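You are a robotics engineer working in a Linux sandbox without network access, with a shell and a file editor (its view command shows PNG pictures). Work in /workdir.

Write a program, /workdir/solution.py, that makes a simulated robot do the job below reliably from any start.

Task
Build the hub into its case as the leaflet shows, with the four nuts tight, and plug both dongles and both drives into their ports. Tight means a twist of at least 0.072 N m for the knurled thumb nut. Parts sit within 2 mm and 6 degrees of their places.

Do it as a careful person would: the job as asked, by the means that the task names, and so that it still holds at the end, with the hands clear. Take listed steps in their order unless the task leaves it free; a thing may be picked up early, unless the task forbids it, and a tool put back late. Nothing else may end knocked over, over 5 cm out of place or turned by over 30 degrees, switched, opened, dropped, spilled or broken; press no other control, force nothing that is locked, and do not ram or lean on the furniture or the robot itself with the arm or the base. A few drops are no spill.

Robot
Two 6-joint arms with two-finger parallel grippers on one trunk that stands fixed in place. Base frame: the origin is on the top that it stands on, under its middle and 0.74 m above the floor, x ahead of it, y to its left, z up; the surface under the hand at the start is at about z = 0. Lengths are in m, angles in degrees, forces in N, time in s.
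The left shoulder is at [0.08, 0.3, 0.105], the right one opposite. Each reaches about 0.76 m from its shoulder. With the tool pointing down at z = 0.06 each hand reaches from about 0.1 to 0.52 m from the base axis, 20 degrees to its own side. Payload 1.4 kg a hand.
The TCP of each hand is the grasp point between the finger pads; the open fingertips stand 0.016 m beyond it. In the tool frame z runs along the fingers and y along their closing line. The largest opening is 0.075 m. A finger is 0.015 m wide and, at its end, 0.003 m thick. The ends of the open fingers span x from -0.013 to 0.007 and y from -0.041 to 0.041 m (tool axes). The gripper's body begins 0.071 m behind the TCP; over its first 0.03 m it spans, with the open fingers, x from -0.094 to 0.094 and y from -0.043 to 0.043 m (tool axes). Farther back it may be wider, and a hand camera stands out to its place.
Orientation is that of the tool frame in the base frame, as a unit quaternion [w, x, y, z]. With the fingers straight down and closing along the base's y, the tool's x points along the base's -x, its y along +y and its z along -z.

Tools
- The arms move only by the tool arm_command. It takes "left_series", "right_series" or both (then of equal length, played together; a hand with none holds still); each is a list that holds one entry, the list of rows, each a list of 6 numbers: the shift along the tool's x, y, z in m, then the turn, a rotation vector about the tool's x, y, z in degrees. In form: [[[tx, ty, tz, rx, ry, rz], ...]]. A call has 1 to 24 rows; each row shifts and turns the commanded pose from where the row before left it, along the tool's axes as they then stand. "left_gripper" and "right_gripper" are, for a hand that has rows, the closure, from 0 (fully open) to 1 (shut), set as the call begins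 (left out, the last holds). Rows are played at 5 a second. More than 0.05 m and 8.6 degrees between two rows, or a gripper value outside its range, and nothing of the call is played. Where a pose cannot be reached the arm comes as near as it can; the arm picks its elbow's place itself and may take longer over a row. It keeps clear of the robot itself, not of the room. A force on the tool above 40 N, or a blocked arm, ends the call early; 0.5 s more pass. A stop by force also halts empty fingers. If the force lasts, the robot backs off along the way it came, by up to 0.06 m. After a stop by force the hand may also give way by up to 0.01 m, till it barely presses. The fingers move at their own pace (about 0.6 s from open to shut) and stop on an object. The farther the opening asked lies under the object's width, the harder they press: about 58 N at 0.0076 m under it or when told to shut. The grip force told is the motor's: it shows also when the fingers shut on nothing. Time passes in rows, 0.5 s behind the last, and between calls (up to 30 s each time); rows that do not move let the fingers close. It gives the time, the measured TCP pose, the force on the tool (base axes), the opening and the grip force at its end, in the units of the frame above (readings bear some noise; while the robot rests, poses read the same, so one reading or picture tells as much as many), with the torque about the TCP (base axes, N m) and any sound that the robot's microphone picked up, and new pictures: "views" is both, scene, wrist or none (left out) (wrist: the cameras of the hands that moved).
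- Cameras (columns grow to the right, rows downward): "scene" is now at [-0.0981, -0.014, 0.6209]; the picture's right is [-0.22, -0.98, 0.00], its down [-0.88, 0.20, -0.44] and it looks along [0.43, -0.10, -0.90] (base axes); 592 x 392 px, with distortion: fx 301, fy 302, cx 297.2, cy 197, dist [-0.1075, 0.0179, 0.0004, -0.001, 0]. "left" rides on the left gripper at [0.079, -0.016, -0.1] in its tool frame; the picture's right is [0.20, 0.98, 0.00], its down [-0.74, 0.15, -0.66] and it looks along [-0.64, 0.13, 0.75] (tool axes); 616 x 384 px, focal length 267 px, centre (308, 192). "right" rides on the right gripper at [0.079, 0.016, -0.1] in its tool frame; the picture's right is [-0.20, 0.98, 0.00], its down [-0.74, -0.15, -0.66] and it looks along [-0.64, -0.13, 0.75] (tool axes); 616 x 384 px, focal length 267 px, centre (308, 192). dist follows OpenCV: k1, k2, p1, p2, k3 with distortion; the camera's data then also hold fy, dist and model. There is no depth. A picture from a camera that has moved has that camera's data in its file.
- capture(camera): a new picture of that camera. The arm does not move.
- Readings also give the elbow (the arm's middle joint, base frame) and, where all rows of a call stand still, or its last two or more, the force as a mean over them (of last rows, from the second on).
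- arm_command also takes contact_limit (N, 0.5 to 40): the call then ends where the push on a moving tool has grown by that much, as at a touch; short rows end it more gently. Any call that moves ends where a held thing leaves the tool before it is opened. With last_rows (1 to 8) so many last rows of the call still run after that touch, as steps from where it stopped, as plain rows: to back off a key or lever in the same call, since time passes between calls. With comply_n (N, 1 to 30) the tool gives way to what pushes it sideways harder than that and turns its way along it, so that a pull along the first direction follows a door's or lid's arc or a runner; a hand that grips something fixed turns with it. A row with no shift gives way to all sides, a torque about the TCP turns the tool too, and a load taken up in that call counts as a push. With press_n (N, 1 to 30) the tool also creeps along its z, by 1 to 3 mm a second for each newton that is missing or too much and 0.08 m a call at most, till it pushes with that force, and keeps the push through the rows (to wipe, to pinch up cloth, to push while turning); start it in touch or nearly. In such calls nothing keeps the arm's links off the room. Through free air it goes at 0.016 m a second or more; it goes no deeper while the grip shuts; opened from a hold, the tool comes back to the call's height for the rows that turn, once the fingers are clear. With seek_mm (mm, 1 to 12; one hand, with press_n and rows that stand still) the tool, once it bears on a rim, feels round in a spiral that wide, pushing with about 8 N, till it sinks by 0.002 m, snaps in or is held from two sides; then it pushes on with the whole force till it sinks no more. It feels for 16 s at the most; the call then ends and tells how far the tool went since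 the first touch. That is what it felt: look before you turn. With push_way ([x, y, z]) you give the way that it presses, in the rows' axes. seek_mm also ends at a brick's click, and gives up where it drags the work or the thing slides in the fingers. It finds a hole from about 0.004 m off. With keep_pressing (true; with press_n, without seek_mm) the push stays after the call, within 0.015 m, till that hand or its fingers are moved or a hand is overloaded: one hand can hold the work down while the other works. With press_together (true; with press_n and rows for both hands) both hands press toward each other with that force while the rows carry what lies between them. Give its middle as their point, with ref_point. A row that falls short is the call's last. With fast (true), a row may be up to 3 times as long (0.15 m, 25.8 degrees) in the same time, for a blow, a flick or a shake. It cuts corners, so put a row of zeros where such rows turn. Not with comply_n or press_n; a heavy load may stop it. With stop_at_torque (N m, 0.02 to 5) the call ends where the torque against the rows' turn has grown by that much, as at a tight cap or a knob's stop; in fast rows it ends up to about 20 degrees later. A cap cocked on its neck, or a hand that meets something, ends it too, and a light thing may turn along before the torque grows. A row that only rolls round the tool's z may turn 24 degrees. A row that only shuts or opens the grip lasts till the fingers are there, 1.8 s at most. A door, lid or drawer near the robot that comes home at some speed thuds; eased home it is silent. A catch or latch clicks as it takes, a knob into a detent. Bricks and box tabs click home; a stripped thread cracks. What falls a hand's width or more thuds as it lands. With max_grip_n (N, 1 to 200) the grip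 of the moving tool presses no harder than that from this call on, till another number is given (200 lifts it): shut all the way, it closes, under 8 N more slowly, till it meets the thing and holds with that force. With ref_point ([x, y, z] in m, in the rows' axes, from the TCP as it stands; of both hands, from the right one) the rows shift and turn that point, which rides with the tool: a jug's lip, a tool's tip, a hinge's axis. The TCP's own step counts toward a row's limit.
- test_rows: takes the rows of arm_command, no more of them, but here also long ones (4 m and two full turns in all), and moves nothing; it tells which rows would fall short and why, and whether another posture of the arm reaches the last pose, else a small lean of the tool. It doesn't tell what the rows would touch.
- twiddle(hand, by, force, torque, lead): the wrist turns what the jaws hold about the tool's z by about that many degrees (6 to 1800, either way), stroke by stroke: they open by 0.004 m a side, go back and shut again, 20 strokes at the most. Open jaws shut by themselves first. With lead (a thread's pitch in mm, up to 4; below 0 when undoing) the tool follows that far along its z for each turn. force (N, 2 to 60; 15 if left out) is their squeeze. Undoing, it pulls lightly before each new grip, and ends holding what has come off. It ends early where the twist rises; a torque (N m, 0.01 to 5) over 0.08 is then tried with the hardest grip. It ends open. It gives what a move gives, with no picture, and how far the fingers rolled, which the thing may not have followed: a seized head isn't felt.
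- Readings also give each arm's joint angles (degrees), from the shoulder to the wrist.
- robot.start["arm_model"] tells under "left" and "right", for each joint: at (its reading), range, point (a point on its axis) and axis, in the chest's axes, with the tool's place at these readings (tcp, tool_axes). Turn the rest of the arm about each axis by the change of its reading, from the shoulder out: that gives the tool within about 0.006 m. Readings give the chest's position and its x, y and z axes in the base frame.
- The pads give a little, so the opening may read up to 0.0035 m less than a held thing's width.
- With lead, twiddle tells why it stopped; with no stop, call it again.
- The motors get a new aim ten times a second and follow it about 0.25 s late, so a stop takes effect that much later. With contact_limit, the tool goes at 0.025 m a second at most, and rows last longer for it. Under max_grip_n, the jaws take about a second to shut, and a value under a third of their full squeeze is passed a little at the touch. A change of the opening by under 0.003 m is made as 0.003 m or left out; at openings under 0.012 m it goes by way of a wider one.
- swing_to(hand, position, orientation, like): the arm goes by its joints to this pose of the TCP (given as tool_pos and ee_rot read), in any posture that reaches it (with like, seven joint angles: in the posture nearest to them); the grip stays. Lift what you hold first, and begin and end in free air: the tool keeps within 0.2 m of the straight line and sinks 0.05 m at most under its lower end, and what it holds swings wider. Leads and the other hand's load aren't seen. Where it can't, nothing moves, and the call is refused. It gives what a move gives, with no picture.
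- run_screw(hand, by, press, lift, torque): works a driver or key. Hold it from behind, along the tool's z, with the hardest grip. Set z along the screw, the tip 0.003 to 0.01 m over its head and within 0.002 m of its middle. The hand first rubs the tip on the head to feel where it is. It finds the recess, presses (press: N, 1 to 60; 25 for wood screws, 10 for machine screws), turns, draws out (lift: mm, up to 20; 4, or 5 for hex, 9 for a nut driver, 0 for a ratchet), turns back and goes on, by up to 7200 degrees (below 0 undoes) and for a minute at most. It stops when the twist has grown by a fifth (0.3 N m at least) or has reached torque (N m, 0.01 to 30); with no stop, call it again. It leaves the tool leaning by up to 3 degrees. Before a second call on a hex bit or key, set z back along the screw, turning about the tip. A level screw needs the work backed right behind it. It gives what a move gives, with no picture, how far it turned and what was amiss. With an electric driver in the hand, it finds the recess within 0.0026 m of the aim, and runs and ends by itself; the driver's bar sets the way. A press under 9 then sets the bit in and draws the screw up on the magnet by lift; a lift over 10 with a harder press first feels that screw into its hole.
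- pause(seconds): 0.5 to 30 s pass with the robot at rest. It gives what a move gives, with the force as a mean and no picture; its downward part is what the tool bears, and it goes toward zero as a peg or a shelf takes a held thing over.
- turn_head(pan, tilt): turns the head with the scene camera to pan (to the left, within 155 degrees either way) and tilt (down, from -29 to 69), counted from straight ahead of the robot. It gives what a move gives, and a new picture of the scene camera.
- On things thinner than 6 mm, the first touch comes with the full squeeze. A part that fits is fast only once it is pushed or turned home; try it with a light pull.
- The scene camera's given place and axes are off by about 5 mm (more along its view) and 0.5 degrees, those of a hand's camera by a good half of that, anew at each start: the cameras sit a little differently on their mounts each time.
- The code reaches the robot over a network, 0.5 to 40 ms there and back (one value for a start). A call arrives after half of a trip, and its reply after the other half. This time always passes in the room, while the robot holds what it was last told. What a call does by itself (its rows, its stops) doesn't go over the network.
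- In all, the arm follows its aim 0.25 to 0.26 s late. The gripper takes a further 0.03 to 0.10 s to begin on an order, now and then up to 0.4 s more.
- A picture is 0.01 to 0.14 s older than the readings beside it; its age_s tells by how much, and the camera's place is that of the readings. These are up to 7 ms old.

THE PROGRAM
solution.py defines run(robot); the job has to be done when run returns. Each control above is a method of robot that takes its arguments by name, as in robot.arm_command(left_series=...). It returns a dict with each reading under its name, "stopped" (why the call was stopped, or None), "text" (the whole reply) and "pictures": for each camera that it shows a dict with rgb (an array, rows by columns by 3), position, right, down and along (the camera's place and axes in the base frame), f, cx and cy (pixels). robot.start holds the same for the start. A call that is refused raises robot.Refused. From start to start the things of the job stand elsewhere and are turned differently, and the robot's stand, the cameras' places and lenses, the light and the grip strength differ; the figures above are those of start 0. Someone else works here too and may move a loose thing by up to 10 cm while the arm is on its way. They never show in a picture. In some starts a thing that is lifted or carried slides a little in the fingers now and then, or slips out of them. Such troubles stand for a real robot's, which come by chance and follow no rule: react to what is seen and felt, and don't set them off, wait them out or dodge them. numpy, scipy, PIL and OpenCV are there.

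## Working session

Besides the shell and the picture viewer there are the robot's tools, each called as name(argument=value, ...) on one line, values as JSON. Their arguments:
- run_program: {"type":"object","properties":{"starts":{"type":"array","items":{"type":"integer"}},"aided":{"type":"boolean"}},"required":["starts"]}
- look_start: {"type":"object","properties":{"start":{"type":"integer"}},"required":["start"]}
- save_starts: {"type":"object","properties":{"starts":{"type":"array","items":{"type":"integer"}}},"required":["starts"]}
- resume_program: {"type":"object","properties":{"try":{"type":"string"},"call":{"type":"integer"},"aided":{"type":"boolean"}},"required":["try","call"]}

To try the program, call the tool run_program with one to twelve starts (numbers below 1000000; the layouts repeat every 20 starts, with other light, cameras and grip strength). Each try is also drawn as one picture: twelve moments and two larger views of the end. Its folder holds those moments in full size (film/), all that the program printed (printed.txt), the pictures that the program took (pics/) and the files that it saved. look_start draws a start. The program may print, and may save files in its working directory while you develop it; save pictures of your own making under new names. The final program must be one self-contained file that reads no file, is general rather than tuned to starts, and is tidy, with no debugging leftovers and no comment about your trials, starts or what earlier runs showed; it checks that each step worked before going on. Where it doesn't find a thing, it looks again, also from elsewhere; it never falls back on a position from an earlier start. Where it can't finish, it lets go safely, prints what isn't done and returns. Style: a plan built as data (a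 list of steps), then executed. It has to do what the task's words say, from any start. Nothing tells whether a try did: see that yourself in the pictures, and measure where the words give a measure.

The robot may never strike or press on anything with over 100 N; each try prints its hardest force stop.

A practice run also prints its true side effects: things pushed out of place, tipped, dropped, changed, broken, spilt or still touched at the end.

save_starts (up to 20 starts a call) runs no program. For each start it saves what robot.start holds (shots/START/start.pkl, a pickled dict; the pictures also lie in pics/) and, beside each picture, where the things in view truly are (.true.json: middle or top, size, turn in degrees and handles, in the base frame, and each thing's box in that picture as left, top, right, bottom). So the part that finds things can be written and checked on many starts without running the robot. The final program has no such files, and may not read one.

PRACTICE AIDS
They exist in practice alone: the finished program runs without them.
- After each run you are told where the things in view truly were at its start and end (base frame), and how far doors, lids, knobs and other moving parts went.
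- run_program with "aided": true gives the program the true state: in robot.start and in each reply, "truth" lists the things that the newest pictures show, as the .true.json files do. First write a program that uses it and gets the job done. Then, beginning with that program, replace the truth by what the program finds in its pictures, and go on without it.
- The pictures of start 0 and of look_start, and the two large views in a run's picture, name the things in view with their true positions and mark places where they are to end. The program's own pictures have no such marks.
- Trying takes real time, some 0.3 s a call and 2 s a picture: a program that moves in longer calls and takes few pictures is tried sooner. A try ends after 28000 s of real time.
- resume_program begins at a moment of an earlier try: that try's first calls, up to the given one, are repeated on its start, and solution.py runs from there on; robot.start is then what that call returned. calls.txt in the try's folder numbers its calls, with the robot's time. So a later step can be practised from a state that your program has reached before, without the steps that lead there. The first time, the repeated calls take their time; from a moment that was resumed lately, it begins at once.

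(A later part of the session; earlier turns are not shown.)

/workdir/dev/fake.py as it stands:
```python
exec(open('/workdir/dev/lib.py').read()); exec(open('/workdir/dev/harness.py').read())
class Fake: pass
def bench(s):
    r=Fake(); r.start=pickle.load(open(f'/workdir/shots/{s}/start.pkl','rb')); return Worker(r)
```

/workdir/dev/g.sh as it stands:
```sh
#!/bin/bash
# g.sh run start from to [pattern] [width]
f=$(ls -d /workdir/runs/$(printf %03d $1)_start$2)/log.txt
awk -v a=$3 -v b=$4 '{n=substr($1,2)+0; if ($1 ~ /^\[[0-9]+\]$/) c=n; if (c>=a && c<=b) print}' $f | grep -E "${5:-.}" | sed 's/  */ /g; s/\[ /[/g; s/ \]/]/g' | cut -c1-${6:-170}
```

run_program(starts=[22,23,26,29,31,20,30,34,35,37], aided=true)

```text
start 22: the program ran to its end; ended at 2121 s after 1146 calls; force stops 0; side effects: none; picture: runs/034_start22/film.png
truly, at the start (base frame, m): soldered hub middle [0.321, 0.08, 0.028], turned -90.0 degrees; case cover middle [0.321, -0.19, 0.026], turned -90.0 degrees; knurled thumb nut middle [0.463, -0.164, 0.015], turned -32.0 degrees; knurled thumb nut middle [0.439, 0.161, 0.015], turned 110.0 degrees; short dongle middle [0.399, 0.055, 0.023], turned -90.0 degrees; long drive middle [0.387, -0.21, 0.023], turned -90.0 degrees; short dongle middle [0.399, -0.165, 0.023], turned -90.0 degrees; long drive middle [0.387, 0.1, 0.023], turned -90.0 degrees; yellow towel middle [0.311, 0.331, 0.022], its own corners [[0.363, 0.442, 0.007], [0.267, 0.43, 0.001], [0.25, 0.373, 0.009], [0.389, 0.239, 0.001]], 20% lying open; case bottom middle [0.311, -0.055, 0.043], turned -90.0 degrees; case kit board middle [0.321, -0.055, 0.015], turned -90.0 degrees; hub case leaflet middle [0.597, -0.032, 0.133], turned -90.0 degrees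; teal t-shirt middle [0.268, -0.629, 0.046], its own corners (two of the hem, then the upper outer ends) [[0.169, -0.586, 0.002], [0.201, -0.605, 0.001], [0.171, -0.669, 0.03], [0.171, -0.654, 0.004]], the middle of its top edge [0.326, -0.65, 0.078], 12% lying open
truly, at the end (base frame, m): soldered hub middle [0.311, -0.055, 0.044], turned -91.0 degrees; case cover middle [0.311, -0.055, 0.055], turned -90.0 degrees; long spacer middle [0.287, -0.079, 0.047], turned -22.0 degrees; short spacer middle [0.334, -0.032, 0.036], turned 40.0 degrees; long spacer middle [0.334, -0.078, 0.047], turned 159.0 degrees; short spacer middle [0.287, -0.032, 0.036], turned -21.0 degrees; long spacer middle [0.287, -0.032, 0.047], turned -1.0 degrees; long spacer middle [0.334, -0.032, 0.047], turned -50.0 degrees; knurled thumb nut middle [0.287, -0.032, 0.061], turned -16.0 degrees; knurled thumb nut middle [0.287, -0.078, 0.061], turned -145.0 degrees; knurled thumb nut middle [0.334, -0.032, 0.061], turned 84.0 degrees; knurled thumb nut middle [0.334, -0.078, 0.061], turned 35.0 degrees; short dongle middle [0.299, -0.021, 0.044], turned 179.0 degrees; long drive middle [0.323, -0.009, 0.044], turned 179.0 degrees; short dongle middle [0.322, -0.089, 0.044], turned -1.0 degrees; long drive middle [0.299, -0.101, 0.044], turned 0.0 degrees
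[226] RETRY the short spacer sticks where it is
[1104] STEP 17 plug_in blue drive [-11.85 -65.5   12.45]

start 23: the program ran to its end; ended at 2326 s after 1248 calls; force stops 0; side effects: none; picture: runs/034_start23/film.png
truly, at the start (base frame, m): soldered hub middle [0.371, 0.08, 0.028], turned -90.0 degrees; case cover middle [0.371, -0.19, 0.026], turned -90.0 degrees; knurled thumb nut middle [0.389, -0.108, 0.015], turned -18.0 degrees; short dongle middle [0.449, 0.055, 0.023], turned -90.0 degrees; long drive middle [0.437, -0.21, 0.023], turned -90.0 degrees; short dongle middle [0.449, -0.165, 0.023], turned -90.0 degrees; long drive middle [0.437, 0.1, 0.023], turned -90.0 degrees; yellow towel middle [0.361, 0.331, 0.022], its own corners [[0.413, 0.442, 0.007], [0.317, 0.43, 0.001], [0.3, 0.373, 0.009], [0.439, 0.239, 0.001]], 20% lying open; case bottom middle [0.361, -0.055, 0.043], turned -90.0 degrees; case kit board middle [0.371, -0.055, 0.015], turned -90.0 degrees; teal t-shirt middle [0.318, -0.629, 0.046], its own corners (two of the hem, then the upper outer ends) [[0.219, -0.586, 0.002], [0.251, -0.605, 0.001], [0.221, -0.669, 0.03], [0.221, -0.654, 0.004]], the middle of its top edge [0.376, -0.65, 0.078], 12% lying open; hub case leaflet middle [0.64, -0.036, 0.133], turned -89.0 degrees
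truly, at the end (base frame, m): soldered hub middle [0.36, -0.056, 0.044], turned -90.0 degrees; case cover middle [0.361, -0.056, 0.055], turned -90.0 degrees; long spacer middle [0.337, -0.079, 0.047], turned -5.0 degrees; short spacer middle [0.383, -0.033, 0.036], turned -29.0 degrees; long spacer middle [0.384, -0.033, 0.047], turned 12.0 degrees; short spacer middle [0.337, -0.033, 0.036], turned -27.0 degrees; long spacer middle [0.384, -0.079, 0.047], turned 22.0 degrees; long spacer middle [0.337, -0.033, 0.047], turned -27.0 degrees; knurled thumb nut middle [0.384, -0.079, 0.061], turned 156.0 degrees; knurled thumb nut middle [0.384, -0.033, 0.061], turned 1.0 degrees; knurled thumb nut middle [0.337, -0.079, 0.061], turned 22.0 degrees; knurled thumb nut middle [0.337, -0.033, 0.061], turned -52.0 degrees; short dongle middle [0.349, -0.022, 0.044], turned 180.0 degrees; long drive middle [0.373, -0.01, 0.044], turned 180.0 degrees; short dongle middle [0.373, -0.09, 0.044], turned 0.0 degrees; long drive middle [0.349, -0.102, 0.044], turned 0.0 degrees
[829] RETRY the jaws did not close on the nut
[1200] STEP 17 plug_in blue drive [-11.85 -65.5   12.45]

start 26: the program ran to its end; ended at 2010 s after 883 calls; force stops 0; side effects: none; picture: runs/034_start26/film.png
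truly, at the start (base frame, m): soldered hub middle [0.371, 0.18, 0.028], turned -90.0 degrees; case cover middle [0.371, -0.09, 0.026], turned -90.0 degrees; knurled thumb nut middle [0.489, 0.065, 0.015], turned 50.0 degrees; knurled thumb nut middle [0.41, 0.129, 0.015], turned -80.0 degrees; knurled thumb nut middle [0.503, 0.11, 0.015], turned 29.0 degrees; short dongle middle [0.449, 0.155, 0.023], turned -90.0 degrees; long drive middle [0.437, -0.11, 0.023], turned -90.0 degrees; short dongle middle [0.449, -0.065, 0.023], turned -90.0 degrees; long drive middle [0.437, 0.2, 0.023], turned -90.0 degrees; yellow towel middle [0.361, 0.431, 0.022], its own corners [[0.413, 0.542, 0.007], [0.317, 0.53, 0.001], [0.3, 0.473, 0.009], [0.439, 0.339, 0.001]], 20% lying open; teal t-shirt middle [0.318, -0.529, 0.046], its own corners (two of the hem, then the upper outer ends) [[0.219, -0.486, 0.002], [0.251, -0.505, 0.001], [0.221, -0.569, 0.03], [0.221, -0.554, 0.004]], the middle of its top edge [0.376, -0.55, 0.078], 12% lying open; case bottom middle [0.361, 0.045, 0.043], turned -90.0 degrees; case kit board middle [0.371, 0.045, 0.015], turned -90.0 degrees; hub case leaflet middle [0.65, 0.035, 0.133], turned -90.0 degrees
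truly, at the end (base frame, m): soldered hub middle [0.384, 0.194, 0.028], turned -89.0 degrees; case cover middle [0.388, -0.076, 0.026], turned -90.0 degrees; short spacer middle [0.353, 0.035, 0.036], turned -155.0 degrees; long spacer middle [0.156, 0.006, 0.006], turned -95.0 degrees; short spacer middle [0.4, 0.036, 0.036], turned -121.0 degrees; short spacer middle [0.276, -0.086, 0.02], turned -76.0 degrees; long spacer middle [0.317, -0.083, 0.021], turned -89.0 degrees; short dongle middle [0.462, 0.17, 0.023], turned -89.0 degrees; long drive middle [0.454, -0.096, 0.023], turned -89.0 degrees; short dongle middle [0.465, -0.05, 0.023], turned -90.0 degrees; long drive middle [0.449, 0.215, 0.023], turned -89.0 degrees; teal t-shirt middle [0.318, -0.529, 0.046], its own corners (two of the hem, then the upper outer ends) [[0.219, -0.486, 0.002], [0.251, -0.505, 0.001], [0.221, -0.569, 0.03], [0.221, -0.554, 0.004]], the middle of its top edge [0.376, -0.55, 0.078], 12% lying open; yellow towel middle [0.361, 0.431, 0.022], its own corners [[0.413, 0.542, 0.007], [0.317, 0.53, 0.001], [0.3, 0.473, 0.009], [0.439, 0.339, 0.001]], 20% lying open
[457] RETRY the short spacer is not to be found
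[561] RETRY the short spacer is not to be found
[667] RETRY the short spacer is not to be found
[770] RETRY the short spacer is not to be found
[878] RETRY the short spacer is not to be found
[883] ENDED the short spacer is not to be found
[240] STEP 3 stack short spacer [23.4 23.4  4. ]

start 29: the program ran to its end; ended at 4871 s after 2174 calls; force stops 0; side effects: none; picture: runs/034_start29/film.png
truly, at the start (base frame, m): soldered hub middle [0.371, 0.08, 0.028], turned -90.0 degrees; case cover middle [0.371, -0.19, 0.026], turned -90.0 degrees; knurled thumb nut middle [0.407, 0.187, 0.005], turned -136.0 degrees; knurled thumb nut middle [0.364, 0.176, 0.006], turned -151.0 degrees; knurled thumb nut middle [0.46, -0.253, 0.015], turned 3.0 degrees; knurled thumb nut middle [0.504, -0.081, 0.015], turned -164.0 degrees; short dongle middle [0.449, 0.055, 0.023], turned -90.0 degrees; long drive middle [0.437, -0.21, 0.023], turned -90.0 degrees; short dongle middle [0.449, -0.165, 0.023], turned -90.0 degrees; long drive middle [0.437, 0.1, 0.023], turned -90.0 degrees; yellow towel middle [0.361, 0.331, 0.022], its own corners [[0.413, 0.442, 0.007], [0.317, 0.43, 0.001], [0.3, 0.373, 0.009], [0.439, 0.239, 0.001]], 20% lying open; case bottom middle [0.361, -0.055, 0.043], turned -90.0 degrees; case kit board middle [0.371, -0.055, 0.015], turned -90.0 degrees; teal t-shirt middle [0.318, -0.629, 0.046], its own corners (two of the hem, then the upper outer ends) [[0.219, -0.586, 0.002], [0.251, -0.605, 0.001], [0.221, -0.669, 0.03], [0.221, -0.654, 0.004]], the middle of its top edge [0.376, -0.65, 0.078], 12% lying open; hub case leaflet middle [0.644, -0.034, 0.133], turned -89.0 degrees
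truly, at the end (base frame, m): soldered hub middle [0.362, -0.062, 0.046], turned -88.0 degrees; case cover middle [0.362, -0.062, 0.058], turned -88.0 degrees; short spacer middle [0.386, -0.085, 0.041], turned -151.0 degrees; long spacer middle [0.339, -0.086, 0.052], turned 3.0 degrees; short spacer middle [0.384, -0.038, 0.037], turned -43.0 degrees; long spacer middle [0.384, -0.037, 0.049], turned 108.0 degrees; long spacer middle [0.338, -0.04, 0.048], turned 102.0 degrees; long spacer middle [0.386, -0.084, 0.052], turned 129.0 degrees; knurled thumb nut middle [0.387, -0.027, 0.035], turned 16.0 degrees; knurled thumb nut middle [0.386, -0.083, 0.066], turned 86.0 degrees; knurled thumb nut middle [0.338, -0.038, 0.061], turned -49.0 degrees; short dongle middle [0.449, 0.055, 0.023], turned -90.0 degrees; long drive middle [0.437, -0.209, 0.023], turned -90.0 degrees; short dongle middle [0.449, -0.164, 0.023], turned -90.0 degrees; long drive middle [0.437, 0.1, 0.023], turned -90.0 degrees; teal t-shirt middle [0.318, -0.629, 0.046], its own corners (two of the hem, then the upper outer ends) [[0.219, -0.586, 0.002], [0.251, -0.605, 0.001], [0.221, -0.669, 0.03], [0.221, -0.654, 0.004]], the middle of its top edge [0.376, -0.65, 0.078], 12% lying open
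[1207] RETRY the nut has fallen off its post
[1393] RETRY the nut is not to be found
[1671] RETRY the nut is not to be found
[1937] RETRY the nut is not to be found
[2169] RETRY the nut is not to be found
[2174] ENDED the nut is not to be found
[961] STEP 13 screw nut [23.4 23.4 29.1]

start 31: the program ran to its end; ended at 2121 s after 1164 calls; force stops 0; side effects: none; picture: runs/034_start31/film.png
truly, at the start (base frame, m): soldered hub middle [0.271, 0.08, 0.028], turned -90.0 degrees; case cover middle [0.271, -0.19, 0.026], turned -90.0 degrees; long spacer middle [0.114, 0.093, 0.003], turned 92.0 degrees; knurled thumb nut middle [0.233, -0.186, 0.015], turned -10.0 degrees; knurled thumb nut middle [0.262, -0.134, 0.015], turned -104.0 degrees; knurled thumb nut middle [0.243, -0.232, 0.015], turned 67.0 degrees; knurled thumb nut middle [0.406, -0.247, 0.015], turned -22.0 degrees; short dongle middle [0.349, 0.055, 0.023], turned -90.0 degrees; long drive middle [0.337, -0.21, 0.023], turned -90.0 degrees; short dongle middle [0.349, -0.165, 0.023], turned -90.0 degrees; long drive middle [0.337, 0.1, 0.023], turned -90.0 degrees; yellow towel middle [0.261, 0.331, 0.022], its own corners [[0.313, 0.442, 0.007], [0.217, 0.43, 0.001], [0.2, 0.373, 0.009], [0.339, 0.239, 0.001]], 20% lying open; hub case leaflet middle [0.536, -0.061, 0.133], turned -91.0 degrees; case bottom middle [0.261, -0.055, 0.043], turned -90.0 degrees; case kit board middle [0.271, -0.055, 0.015], turned -90.0 degrees; teal t-shirt middle [0.218, -0.629, 0.046], its own corners (two of the hem, then the upper outer ends) [[0.119, -0.586, 0.002], [0.151, -0.605, 0.001], [0.121, -0.669, 0.03], [0.121, -0.654, 0.004]], the middle of its top edge [0.276, -0.65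, 0.078], 12% lying open
truly, at the end (base frame, m): soldered hub middle [0.261, -0.056, 0.044], turned -90.0 degrees; case cover middle [0.261, -0.057, 0.055], turned -90.0 degrees; short spacer middle [0.237, -0.034, 0.036], turned -77.0 degrees; short spacer middle [0.284, -0.033, 0.036], turned -21.0 degrees; long spacer middle [0.284, -0.08, 0.047], turned -113.0 degrees; long spacer middle [0.237, -0.034, 0.047], turned -111.0 degrees; long spacer middle [0.284, -0.033, 0.047], turned -111.0 degrees; knurled thumb nut middle [0.237, -0.033, 0.061], turned 97.0 degrees; knurled thumb nut middle [0.284, -0.08, 0.061], turned -55.0 degrees; knurled thumb nut middle [0.237, -0.08, 0.061], turned 127.0 degrees; knurled thumb nut middle [0.284, -0.033, 0.061], turned 81.0 degrees; short dongle middle [0.249, -0.023, 0.044], turned 180.0 degrees; long drive middle [0.273, -0.011, 0.044], turned 180.0 degrees; short dongle middle [0.273, -0.09, 0.044], turned 0.0 degrees; long drive middle [0.249, -0.102, 0.044], turned 1.0 degrees; yellow towel middle [0.261, 0.331, 0.022], its own corners [[0.313, 0.442, 0.007], [0.217, 0.43, 0.001], [0.2, 0.373, 0.009], [0.339, 0.239, 0.001]], 20% lying open
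[1113] STEP 17 plug_in blue drive [-11.85 -65.5   12.45]

start 20: the program ran to its end; ended at 2225 s after 1208 calls; force stops 0; side effects: none; picture: runs/034_start20/film.png
truly, at the start (base frame, m): soldered hub middle [0.321, 0.18, 0.028], turned -90.0 degrees; case cover middle [0.321, -0.09, 0.026], turned -90.0 degrees; knurled thumb nut middle [0.37, 0.03, 0.015], turned 173.0 degrees; knurled thumb nut middle [0.428, 0.233, 0.015], turned 5.0 degrees; knurled thumb nut middle [0.335, 0.091, 0.015], turned 38.0 degrees; knurled thumb nut middle [0.441, 0.162, 0.015], turned -59.0 degrees; short dongle middle [0.399, 0.155, 0.023], turned -90.0 degrees; long drive middle [0.387, -0.11, 0.023], turned -90.0 degrees; short dongle middle [0.399, -0.065, 0.023], turned -90.0 degrees; long drive middle [0.387, 0.2, 0.023], turned -90.0 degrees; yellow towel middle [0.311, 0.431, 0.022], its own corners [[0.363, 0.542, 0.007], [0.267, 0.53, 0.001], [0.25, 0.473, 0.009], [0.389, 0.339, 0.001]], 20% lying open; teal t-shirt middle [0.268, -0.529, 0.046], its own corners (two of the hem, then the upper outer ends) [[0.169, -0.486, 0.002], [0.201, -0.505, 0.001], [0.171, -0.569, 0.03], [0.171, -0.554, 0.004]], the middle of its top edge [0.326, -0.55, 0.078], 12% lying open; case bottom middle [0.311, 0.045, 0.043], turned -90.0 degrees; case kit board middle [0.321, 0.045, 0.015], turned -90.0 degrees; hub case leaflet middle [0.593, 0.047, 0.133], turned -91.0 degrees
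truly, at the end (base frame, m): soldered hub middle [0.31, 0.045, 0.044], turned -90.0 degrees; case cover middle [0.31, 0.045, 0.055], turned -90.0 degrees; long spacer middle [0.333, 0.068, 0.047], turned 8.0 degrees; knurled thumb nut middle [0.334, 0.022, 0.061], turned -172.0 degrees; knurled thumb nut middle [0.287, 0.022, 0.061], turned 6.0 degrees; knurled thumb nut middle [0.333, 0.068, 0.061], turned -40.0 degrees; knurled thumb nut middle [0.287, 0.068, 0.061], turned -71.0 degrees; short dongle middle [0.298, 0.079, 0.044], turned -180.0 degrees; long drive middle [0.322, 0.091, 0.044], turned -180.0 degrees; short dongle middle [0.323, 0.011, 0.044], turned 0.0 degrees; long drive middle [0.299, -0.001, 0.044], turned 1.0 degrees; teal t-shirt middle [0.268, -0.529, 0.046], its own corners (two of the hem, then the upper outer ends) [[0.169, -0.486, 0.002], [0.201, -0.505, 0.001], [0.171, -0.569, 0.03], [0.171, -0.554, 0.004]], the middle of its top edge [0.326, -0.55, 0.078], 12% lying open; yellow towel middle [0.311, 0.431, 0.022], its own corners [[0.363, 0.542, 0.007], [0.267, 0.53, 0.001], [0.25, 0.473, 0.009], [0.389, 0.339, 0.001]], 20% lying open; case bottom middle [0.31, 0.045, 0.043], turned -90.0 degrees; case kit board middle [0.321, 0.045, 0.015], turned -90.0 degrees
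[136] RETRY the short spacer sticks where it is
[1143] STEP 17 plug_in blue drive [-11.85 -65.5   12.45]

start 30: the program ran to its end; ended at 2523 s after 1355 calls; force stops 1, the hardest at 40 N; side effects: none; picture: runs/034_start30/film.png
truly, at the start (base frame, m): soldered hub middle [0.371, 0.13, 0.028], turned -90.0 degrees; case cover middle [0.371, -0.14, 0.026], turned -90.0 degrees; knurled thumb nut middle [0.396, -0.19, 0.015], turned -60.0 degrees; knurled thumb nut middle [0.391, -0.094, 0.015], turned 94.0 degrees; short dongle middle [0.449, 0.105, 0.023], turned -90.0 degrees; long drive middle [0.437, -0.16, 0.023], turned -90.0 degrees; short dongle middle [0.449, -0.115, 0.023], turned -90.0 degrees; long drive middle [0.437, 0.15, 0.023], turned -90.0 degrees; yellow towel middle [0.361, 0.381, 0.022], its own corners [[0.413, 0.492, 0.007], [0.317, 0.48, 0.001], [0.3, 0.423, 0.009], [0.439, 0.289, 0.001]], 20% lying open; teal t-shirt middle [0.318, -0.579, 0.046], its own corners (two of the hem, then the upper outer ends) [[0.219, -0.536, 0.002], [0.251, -0.555, 0.001], [0.221, -0.619, 0.03], [0.221, -0.604, 0.004]], the middle of its top edge [0.376, -0.6, 0.078], 12% lying open; case bottom middle [0.361, -0.005, 0.043], turned -90.0 degrees; case kit board middle [0.371, -0.005, 0.015], turned -90.0 degrees; hub case leaflet middle [0.642, -0.009, 0.133], turned -89.0 degrees
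truly, at the end (base frame, m): soldered hub middle [0.362, -0.007, 0.044], turned -90.0 degrees; case cover middle [0.361, -0.006, 0.055], turned -90.0 degrees; short spacer middle [0.385, 0.017, 0.036], turned -42.0 degrees; long spacer middle [0.385, -0.03, 0.047], turned -68.0 degrees; long spacer middle [0.386, 0.016, 0.047], turned 67.0 degrees; long spacer middle [0.339, -0.03, 0.047], turned 158.0 degrees; short spacer middle [0.339, 0.017, 0.036], turned -30.0 degrees; long spacer middle [0.339, 0.017, 0.047], turned -24.0 degrees; knurled thumb nut middle [0.338, -0.03, 0.061], turned 8.0 degrees; knurled thumb nut middle [0.339, 0.017, 0.061], turned 142.0 degrees; knurled thumb nut middle [0.385, -0.03, 0.061], turned 131.0 degrees; knurled thumb nut middle [0.385, 0.016, 0.061], turned 21.0 degrees; short dongle middle [0.351, 0.027, 0.044], turned 180.0 degrees; long drive middle [0.375, 0.039, 0.044], turned 180.0 degrees; short dongle middle [0.374, -0.04, 0.044], turned 0.0 degrees; long drive middle [0.351, -0.052, 0.044], turned 1.0 degrees
[376] RETRY the jaws did not close on the long spacer
[400] RETRY the jaws did not close on the long spacer
[419] RETRY the left arm did not get through
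[430] RETRY the jaws did not close on the long spacer
[450] RETRY the jaws did not close on the long spacer
[469] RETRY the jaws did not close on the long spacer
[1309] STEP 17 plug_in blue drive [-11.85 -65.5   12.45]

start 34: the program ran to its end; ended at 2595 s after 1383 calls; force stops 0; side effects: none; picture: runs/034_start34/film.png
truly, at the start (base frame, m): soldered hub middle [0.371, 0.13, 0.028], turned -90.0 degrees; case cover middle [0.371, -0.14, 0.026], turned -90.0 degrees; knurled thumb nut middle [0.501, -0.167, 0.015], turned 68.0 degrees; knurled thumb nut middle [0.373, 0.188, 0.015], turned -108.0 degrees; short dongle middle [0.449, 0.105, 0.023], turned -90.0 degrees; long drive middle [0.437, -0.16, 0.023], turned -90.0 degrees; short dongle middle [0.449, -0.115, 0.023], turned -90.0 degrees; long drive middle [0.437, 0.15, 0.023], turned -90.0 degrees; yellow towel middle [0.361, 0.381, 0.022], its own corners [[0.413, 0.492, 0.007], [0.317, 0.48, 0.001], [0.3, 0.423, 0.009], [0.439, 0.289, 0.001]], 20% lying open; teal t-shirt middle [0.318, -0.579, 0.046], its own corners (two of the hem, then the upper outer ends) [[0.219, -0.536, 0.002], [0.251, -0.555, 0.001], [0.221, -0.619, 0.03], [0.221, -0.604, 0.004]], the middle of its top edge [0.376, -0.6, 0.078], 12% lying open; case bottom middle [0.361, -0.005, 0.043], turned -90.0 degrees; hub case leaflet middle [0.645, -0.106, 0.133], turned -91.0 degrees; case kit board middle [0.371, -0.005, 0.015], turned -90.0 degrees
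truly, at the end (base frame, m): soldered hub middle [0.36, -0.004, 0.044], turned -90.0 degrees; case cover middle [0.361, -0.004, 0.055], turned -89.0 degrees; long spacer middle [0.338, -0.027, 0.047], turned 156.0 degrees; long spacer middle [0.384, -0.027, 0.047], turned 157.0 degrees; long spacer middle [0.337, 0.019, 0.047], turned -28.0 degrees; short spacer middle [0.337, 0.019, 0.036], turned -22.0 degrees; long spacer middle [0.384, 0.019, 0.047], turned 146.0 degrees; knurled thumb nut middle [0.337, -0.028, 0.061], turned -39.0 degrees; knurled thumb nut middle [0.384, 0.019, 0.061], turned -123.0 degrees; knurled thumb nut middle [0.384, -0.028, 0.061], turned -142.0 degrees; knurled thumb nut middle [0.337, 0.019, 0.061], turned -113.0 degrees; short dongle middle [0.348, 0.03, 0.044], turned -180.0 degrees; long drive middle [0.372, 0.042, 0.044], turned -179.0 degrees; short dongle middle [0.373, -0.038, 0.044], turned 0.0 degrees; long drive middle [0.349, -0.05, 0.045], turned 1.0 degrees; teal t-shirt middle [0.318, -0.579, 0.046], its own corners (two of the hem, then the upper outer ends) [[0.219, -0.536, 0.002], [0.251, -0.555, 0.001], [0.221, -0.619, 0.03], [0.221, -0.604, 0.004]], the middle of its top edge [0.376, -0.6, 0.078], 12% lying open
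[233] RETRY the short spacer sticks where it is
[248] RETRY the short spacer sticks where it is
[266] RETRY the short spacer sticks where it is
[284] RETRY the short spacer sticks where it is
[301] RETRY the short spacer sticks where it is
[391] RETRY the long spacer is not at its seat
[1327] STEP 17 plug_in blue drive [-11.85 -65.5   12.45]

start 35: the program ran to its end; ended at 2644 s after 1175 calls; force stops 0; side effects: none; picture: runs/034_start35/film.png
truly, at the start (base frame, m): soldered hub middle [0.371, 0.13, 0.028], turned -90.0 degrees; case cover middle [0.371, -0.14, 0.026], turned -90.0 degrees; knurled thumb nut middle [0.402, 0.197, 0.015], turned -92.0 degrees; knurled thumb nut middle [0.442, -0.081, 0.015], turned -90.0 degrees; short dongle middle [0.449, 0.105, 0.023], turned -90.0 degrees; long drive middle [0.437, -0.16, 0.023], turned -90.0 degrees; short dongle middle [0.449, -0.115, 0.023], turned -90.0 degrees; long drive middle [0.437, 0.15, 0.023], turned -90.0 degrees; yellow towel middle [0.361, 0.381, 0.022], its own corners [[0.413, 0.492, 0.007], [0.317, 0.48, 0.001], [0.3, 0.423, 0.009], [0.439, 0.289, 0.001]], 20% lying open; teal t-shirt middle [0.318, -0.579, 0.046], its own corners (two of the hem, then the upper outer ends) [[0.219, -0.536, 0.002], [0.251, -0.555, 0.001], [0.221, -0.619, 0.03], [0.221, -0.604, 0.004]], the middle of its top edge [0.376, -0.6, 0.078], 12% lying open; case bottom middle [0.361, -0.005, 0.043], turned -90.0 degrees; case kit board middle [0.371, -0.005, 0.015], turned -90.0 degrees; hub case leaflet middle [0.642, 0.01, 0.133], turned -92.0 degrees
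truly, at the end (base frame, m): soldered hub middle [0.371, 0.13, 0.028], turned -90.0 degrees; case cover middle [0.371, -0.14, 0.026], turned -90.0 degrees; short spacer middle [0.385, -0.028, 0.036], turned 18.0 degrees; long spacer middle [0.177, -0.046, 0.006], turned -70.0 degrees; long spacer middle [0.292, -0.027, 0.016], turned -114.0 degrees; short spacer middle [0.257, -0.109, 0.019], turned -82.0 degrees; long spacer middle [0.255, -0.051, 0.016], turned 0.0 degrees; short spacer middle [0.338, -0.028, 0.036], turned 15.0 degrees; long spacer middle [0.211, -0.127, 0.003], turned 78.0 degrees; knurled thumb nut middle [0.442, -0.081, 0.015], turned -90.0 degrees; knurled thumb nut middle [0.358, -0.057, 0.015], turned -107.0 degrees; short dongle middle [0.449, 0.105, 0.023], turned -90.0 degrees; long drive middle [0.437, -0.16, 0.023], turned -90.0 degrees; short dongle middle [0.449, -0.115, 0.023], turned -90.0 degrees; long drive middle [0.437, 0.15, 0.023], turned -90.0 degrees; teal t-shirt middle [0.318, -0.579, 0.046], its own corners (two of the hem, then the upper outer ends) [[0.219, -0.536, 0.002], [0.251, -0.555, 0.001], [0.221, -0.619, 0.03], [0.221, -0.604, 0.004]], the middle of its top edge [0.376, -0.6, 0.078], 12% lying open
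[747] RETRY the short spacer is not to be found
[850] RETRY the short spacer is not to be found
[961] RETRY the short spacer is not to be found
[1068] RETRY the short spacer is not to be found
[1170] RETRY the short spacer is not to be found
[1175] ENDED the short spacer is not to be found
[490] STEP 3 stack short spacer [23.4 23.4  4. ]

start 37: the program ran to its end; ended at 2559 s after 1330 calls; force stops 0; side effects: none; picture: runs/034_start37/film.png
truly, at the start (base frame, m): soldered hub middle [0.271, 0.18, 0.028], turned -90.0 degrees; case cover middle [0.271, -0.09, 0.026], turned -90.0 degrees; knurled thumb nut middle [0.321, -0.158, 0.015], turned 174.0 degrees; knurled thumb nut middle [0.399, 0.208, 0.015], turned -152.0 degrees; knurled thumb nut middle [0.418, -0.003, 0.015], turned 164.0 degrees; knurled thumb nut middle [0.279, 0.117, 0.015], turned -86.0 degrees; short dongle middle [0.349, 0.155, 0.023], turned -90.0 degrees; long drive middle [0.337, -0.11, 0.023], turned -90.0 degrees; short dongle middle [0.349, -0.065, 0.023], turned -90.0 degrees; long drive middle [0.337, 0.2, 0.023], turned -90.0 degrees; yellow towel middle [0.261, 0.431, 0.022], its own corners [[0.313, 0.542, 0.007], [0.217, 0.53, 0.001], [0.2, 0.473, 0.009], [0.339, 0.339, 0.001]], 20% lying open; hub case leaflet middle [0.543, 0.1, 0.133], turned -89.0 degrees; teal t-shirt middle [0.218, -0.529, 0.046], its own corners (two of the hem, then the upper outer ends) [[0.119, -0.486, 0.002], [0.151, -0.505, 0.001], [0.121, -0.569, 0.03], [0.121, -0.554, 0.004]], the middle of its top edge [0.276, -0.55, 0.078], 12% lying open; case bottom middle [0.261, 0.045, 0.043], turned -90.0 degrees; case kit board middle [0.271, 0.045, 0.015], turned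 -90.0 degrees
truly, at the end (base frame, m): soldered hub middle [0.261, 0.046, 0.044], turned -90.0 degrees; case cover middle [0.26, 0.045, 0.055], turned -90.0 degrees; short spacer middle [0.237, 0.022, 0.036], turned -68.0 degrees; long spacer middle [0.237, 0.022, 0.047], turned -113.0 degrees; long spacer middle [0.284, 0.022, 0.047], turned -56.0 degrees; knurled thumb nut middle [0.284, 0.022, 0.061], turned -141.0 degrees; knurled thumb nut middle [0.237, 0.069, 0.061], turned 172.0 degrees; knurled thumb nut middle [0.284, 0.069, 0.061], turned -92.0 degrees; knurled thumb nut middle [0.237, 0.022, 0.061], turned -53.0 degrees; short dongle middle [0.249, 0.079, 0.044], turned 180.0 degrees; long drive middle [0.273, 0.091, 0.044], turned 180.0 degrees; short dongle middle [0.273, 0.012, 0.044], turned 0.0 degrees; long drive middle [0.249, 0.0, 0.044], turned 1.0 degrees; teal t-shirt middle [0.218, -0.529, 0.046], its own corners (two of the hem, then the upper outer ends) [[0.119, -0.486, 0.002], [0.151, -0.505, 0.001], [0.121, -0.569, 0.03], [0.121, -0.554, 0.004]], the middle of its top edge [0.276, -0.55, 0.078], 12% lying open; yellow towel middle [0.261, 0.431, 0.022], its own corners [[0.313, 0.542, 0.007], [0.217, 0.53, 0.001], [0.2, 0.473, 0.009], [0.339, 0.339, 0.001]], 20% lying open
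[181] MISSING ['nut']
[389] RETRY the left arm did not get through
[1248] STEP 17 plug_in blue drive [-11.85 -65.5   12.45]
```

```bash
cd /workdir; for s in 22 26 20 34 35; do echo == $s; dev/g.sh 34 $s 100 520 "pick short|RETRY|grip 4.7|identify short|STEP 4" 150 | head -32; done
```

```text
== 22
[124] pick short spacer right [-115. -141. 19.] lean 0.0 yaw,tilt [-15. 10.] -> [-33.4 -23.4 35.5] [-60. 10.] merit -2.18
[133] grip 4.7 6.0 35.7
[149] pick short spacer right [-115. -105. 19.] lean 0.0 yaw,tilt [30. 10.] -> [-33.4 23.4 35.5] [90. 10.] merit -1.82
[158] grip 4.7 6.5 11.4
[182] pick short spacer right [-115. 105. 19.] lean 0.0 yaw,tilt [60. 10.] -> [13.4 -23.4 35.5] [0. 10.] merit -2.95
[190] grip 4.7 6.5 11.2
[211] pick short spacer left [-115. 141. 19.] lean 0.0 yaw,tilt [-45. 10.] -> [13.4 23.4 35.5] [-0. 10.] merit -3.55
[221] grip 4.7 6.5 51.3
[226] RETRY the short spacer sticks where it is
[228] pick short spacer left [-114.55 140.84 19.] lean 0.0 yaw,tilt [-120. 10.] -> [13.4 23.4 35.5] [-0. 10.] merit -3.69
[235] grip 4.7 6.7 14.7
[256] STEP 4 stack hub [0. 0. 8.8]
[291] grip 4.7 6.1 50.1
[312] grip 4.7 6.3 52.2
[333] grip 4.7 6.6 9.6
[355] grip 4.7 6.1 44.9
== 26
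[149] pick short spacer left [-115. 141. 19.] lean 0.0 yaw,tilt [-30. 10.] -> [-33.4 -23.4 35.5] [-90. 10.] merit -2.46
[157] grip 4.7 5.9 35.7
[173] pick short spacer right [-115. -141. 19.] lean 0.0 yaw,tilt [45. 10.] -> [-33.4 23.4 35.5] [90. 10.] merit -4.53
[186] grip 4.7 6.3 37.2
[191] RETRY the short spacer sticks where it is
[193] pick short spacer left [-115. 105. 19.] lean 0.0 yaw,tilt [-30. -5.] -> [-33.4 23.4 35.5] [45. -5.] merit -4.64
[202] grip 4.7 5.9 46.2
[218] pick short spacer left [-115. -105. 19.] lean 0.0 yaw,tilt [-60. 10.] -> [13.4 -23.4 35.5] [-90. 10.] merit -4.48
[226] grip 4.7 6.3 38.8
[240] pick short spacer left [-114.71 -141.03 19.] lean 0.0 yaw,tilt [-60. 10.] -> [13.4 23.4 35.5] [0. 10.] merit -4.1
[247] grip 4.7 6.6 15.5
[251] RETRY the short spacer has slipped out of the fingers
[356] RETRY the short spacer is not to be found
[457] RETRY the short spacer is not to be found
== 20
[123] pick short spacer left [-115. 141. 19.] lean 0.0 yaw,tilt [-90. 10.] -> [-33.4 -23.4 35.5] [-90. 10.] merit -1.56
[131] grip 4.7 6.4 37.1
[136] RETRY the short spacer sticks where it is
[138] pick short spacer left [-114.8 141.13 19.] lean 0.0 yaw,tilt [15. 10.] -> [-33.4 -23.4 35.5] [-90. 10.] merit -1.56
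[146] grip 4.7 6.4 17.1
[162] pick short spacer left [-115. 105. 19.] lean 0.0 yaw,tilt [-75. 10.] -> [-33.4 23.4 35.5] [-150. 10.] merit -2.03
[170] grip 4.7 6.0 50.1
[186] pick short spacer left [-115. -105. 19.] lean 0.0 yaw,tilt [-60. 10.] -> [13.4 -23.4 35.5] [-45. 10.] merit -3.24
[195] grip 4.7 6.4 15.9
[211] pick short spacer left [-115. -141. 19.] lean 0.0 yaw,tilt [-75. 10.] -> [13.4 23.4 35.5] [-0. 10.] merit -2.98
[218] grip 4.7 6.4 14.7
[233] STEP 4 stack hub [0. 0. 8.8]
[261] grip 4.7 6.4 15.3
[304] grip 4.7 6.0 34.4
[331] grip 4.7 6.2 45.5
[385] grip 4.7 6.4 21.5
[405] grip 4.7 6.2 37.4
== 34
[113] pick short spacer left [-115. 141. 19.] lean 0.0 yaw,tilt [-45. 10.] -> [-33.4 -23.4 35.5] [-90. 10.] merit -3.46
[123] grip 4.7 6.5 37.0
[137] pick short spacer right [-115. -141. 19.] lean 0.0 yaw,tilt [30. 10.] -> [-33.4 23.4 35.5] [90. 10.] merit -3.12
[150] grip 4.7 6.2 34.2
[166] pick short spacer right [-115. -105. 19.] lean 0.0 yaw,tilt [45. 10.] -> [13.4 -23.4 35.5] [-0. 10.] merit -3.22
[176] grip 4.7 6.2 48.1
[199] pick short spacer left [-115. 105. 19.] lean 0.0 yaw,tilt [-45. 10.] -> [13.4 23.4 35.5] [-0. 10.] merit -3.56
[211] grip 4.7 6.8 22.0
[216] RETRY the short spacer sticks where it is
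[218] pick short spacer left [-114.52 105.3 19.] lean 0.0 yaw,tilt [-120. 10.] -> [13.4 23.4 35.5] [-0. 10.] merit -3.72
[228] grip 4.7 6.2 56.9
[233] RETRY the short spacer sticks where it is
[235] pick short spacer left [-114.1 105.1 19.] lean 0.0 yaw,tilt [30. 10.] -> [13.4 23.4 35.5] [-0. 10.] merit -3.73
[243] grip 4.7 6.5 17.1
[248] RETRY the short spacer sticks where it is
[250] pick short spacer left [-112.01 107.8 19.] lean 0.0 yaw,tilt [-150. 10.] -> [13.4 23.4 35.5] [0. 10.] merit -5.23
[261] grip 4.7 6.2 20.2
[266] RETRY the short spacer sticks where it is
[268] pick short spacer left [-115.08 105.42 19.] lean 0.0 yaw,tilt [60. 10.] -> [13.4 23.4 35.5] [0. 10.] merit -5.24
[279] grip 4.7 6.2 47.1
[284] RETRY the short spacer sticks where it is
[286] pick short spacer left [-112.67 108.08 19.] lean 0.0 yaw,tilt [-75. 10.] -> [13.4 23.4 35.5] [-0. 10.] merit -5.46
[296] grip 4.7 6.8 20.7
[301] RETRY the short spacer sticks where it is
[303] pick short spacer right [-112.41 104.96 19.] lean 0.0 yaw,tilt [135. 10.] -> [13.4 23.4 35.5] [45. 10.] merit -5.45
[314] grip 4.7 6.2 48.4
[330] STEP 4 stack hub [0. 0. 8.8]
[364] grip 4.7 6.2 21.4
[391] RETRY the long spacer is not at its seat
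[414] grip 4.7 6.5 17.5
[465] grip 4.7 6.2 35.9
[493] grip 4.7 6.2 21.8
== 35
[154] pick short spacer right [-115. -141. 19.] lean 0.0 yaw,tilt [45. 10.] -> [-33.4 -23.4 35.5] [150. 10.] merit -3.53
[164] grip 4.7 6.4 34.0
[185] pick short spacer right [-115. -105. 19.] lean 0.0 yaw,tilt [45. 10.] -> [-33.4 23.4 35.5] [90. 10.] merit -3.35
[194] grip 4.7 6.4 44.9
[199] RETRY the short spacer sticks where it is
[270] pick short spacer right [-114.51 -105.04 19.] lean 0.0 yaw,tilt [120. 10.] -> [-33.4 23.4 35.5] [90. 10.] merit -3.51
[281] grip 4.7 6.4 44.8
[286] RETRY the short spacer sticks where it is
[297] pick short spacer right [-114.85 -105.09 19.] lean 0.0 yaw,tilt [-30. 10.] -> [-33.4 23.4 35.5] [90. 10.] merit -3.52
[304] grip 4.7 6.7 13.8
[308] RETRY the short spacer has slipped out of the fingers
[365] pick short spacer left [-115. 141. 19.] lean 0.0 yaw,tilt [-45. 5.] -> [-33.4 23.4 35.5] [-165. 5.] merit -4.39
[374] grip 4.7 6.4 14.8
[397] pick short spacer left [-115. 105. 19.] lean 0.0 yaw,tilt [-45. 10.] -> [13.4 -23.4 35.5] [-45. 10.] merit -4.46
[407] grip 4.7 6.2 46.3
[412] RETRY the short spacer sticks where it is
[465] pick short spacer left [-114.43 104.96 19.] lean 0.0 yaw,tilt [-120. 10.] -> [13.4 -23.4 35.5] [-45. 10.] merit -4.61
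[475] grip 4.7 6.2 32.6
```

```bash
cd /workdir && cat dev/pk.py; cat dev/v.py | head -30; cat dev/where.py
```

```text
"""pk.py run... : for each pick of a short spacer, where the hand stood relative to the peg"""
exec(open('/workdir/dev/v.py').read().rsplit("\nif __"+"name__",1)[0])
import glob,re
for run in sys.argv[1:]:
  for d in sorted(glob.glob('/workdir/runs/%03d_start*'%int(run))):
    s=int(d.split('start')[1])
    try: log,notes=load(int(run),s)
    except Exception: continue
    for k,n in enumerate(notes):
        if n['tag']=='locate' and k+2<len(notes) and notes[k+2]['tag']=='load' and notes[k+1]['call']-n['call']<12:
            w=loads(notes[k+2]['state']); arm=[a for a in w.arms if a.side==n['side']][0]
            if arm.load.kind is not SHORT: continue
            w0=loads(n['state']); T=notes[k+2]['pose']@inv(notes[k+2]['mount'])
            p=min((p for p in w0.loose if p.kind is SHORT),key=lambda p:np.linalg.norm((p.pose-T)[:3,3]))
            peg=min((P[:3,3] for kd,P in STANDS if kd is SHORT),key=lambda q:np.linalg.norm(q-T[:3,3]))
            c=notes[k+2]['call']; S=n['side']; R=lambda i:log[i][2]
            print(run,s,c,S[0],'located-peg',(p.pose[:3,3]-peg)@T[:3,:3],'peg in tool(pic)',apply(inv(T),peg),'(arm)',apply(inv(arm.pose),peg),'w',round(1000*R(c-2)[S+'_grip_width'],1),R(c-2)[S+'_finger_force'],'Fy %.1f'%((arm.base[:3,:3]@R(c-1)[S+'_wrist_force'])@T[:3,1]),'lift Fz',R(c+1)[S+'_wrist_force'][2])
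"""v.py half scale cols run:start:note[n],note.. ...   zoomed overlays round the fingertips (n: no overlay; b: both)"""
exec(open('/workdir/dev/fake.py').read())
def note_view(log,n):
    w=loads(n['state']); arm=[a for a in w.arms if a.side==n['side']][0]
    v=View(pic(log[n['call']][2]['pictures'][n['side']]),n['pose'],n['mount']); v.bodies=w.bodies(arm); return w,arm,v
if __name__=='__main__':
    half,scale,cols=int(sys.argv[1]),float(sys.argv[2]),int(sys.argv[3]); ims=[]; labels=[]
    for arg in sys.argv[4:]:
        r,s,ns=arg.split(':'); log,notes=load(int(r),int(s))
        for a in ns.split(','):
            n=notes[int(a.rstrip('nb'))]; w,arm,v=note_view(log,n)
            for B in [None] if a.endswith('n') else [None,v.bodies] if a.endswith('b') else [v.bodies]:
                ims.append(zoom(v,apply(v.pose@inv(v.mount),TIP+(-8,0,6)),half,scale,B) if half else overlay(v,B,scale=scale)); labels.append(f'{s}:{a}')
    sheet(ims,cols,'/tmp/s.png',labels=labels)
"""where.py run start regex [from to]: where matching things truly are, whenever that changes (world frame)"""
import sys,pickle,re,numpy as np
run,start,pat=sys.argv[1:4]
a,b=(int(x) for x in (sys.argv[4:6] or (0,99999)))
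log,notes=pickle.load(open('/workdir/runs/%03d_start%s/rec.pkl'%(int(run),start),'rb'))
B=next(t['centre'] for n,k,r in log for t in r.get('truth') or [] if 'board' in t['name'])
seen=[];n=0
for i,(_,k,r) in enumerate(log):
    for t in r.get('truth') or []:
        if re.search(pat,t['name']) and 'centre' in t:
            c=np.round(1000*(np.array(t['centre'])-np.array(B)*(1,1,0))).astype(int)
            if not any(nm==t['name'] and np.abs(c-o).max()<=2 for nm,o in seen):
                seen.append((t['name'],c))
                if a<=i<=b and n<40: print(i,t['name'],c,'tilt',t.get('tilt'),'yaw',t.get('yaw')); n+=1
```

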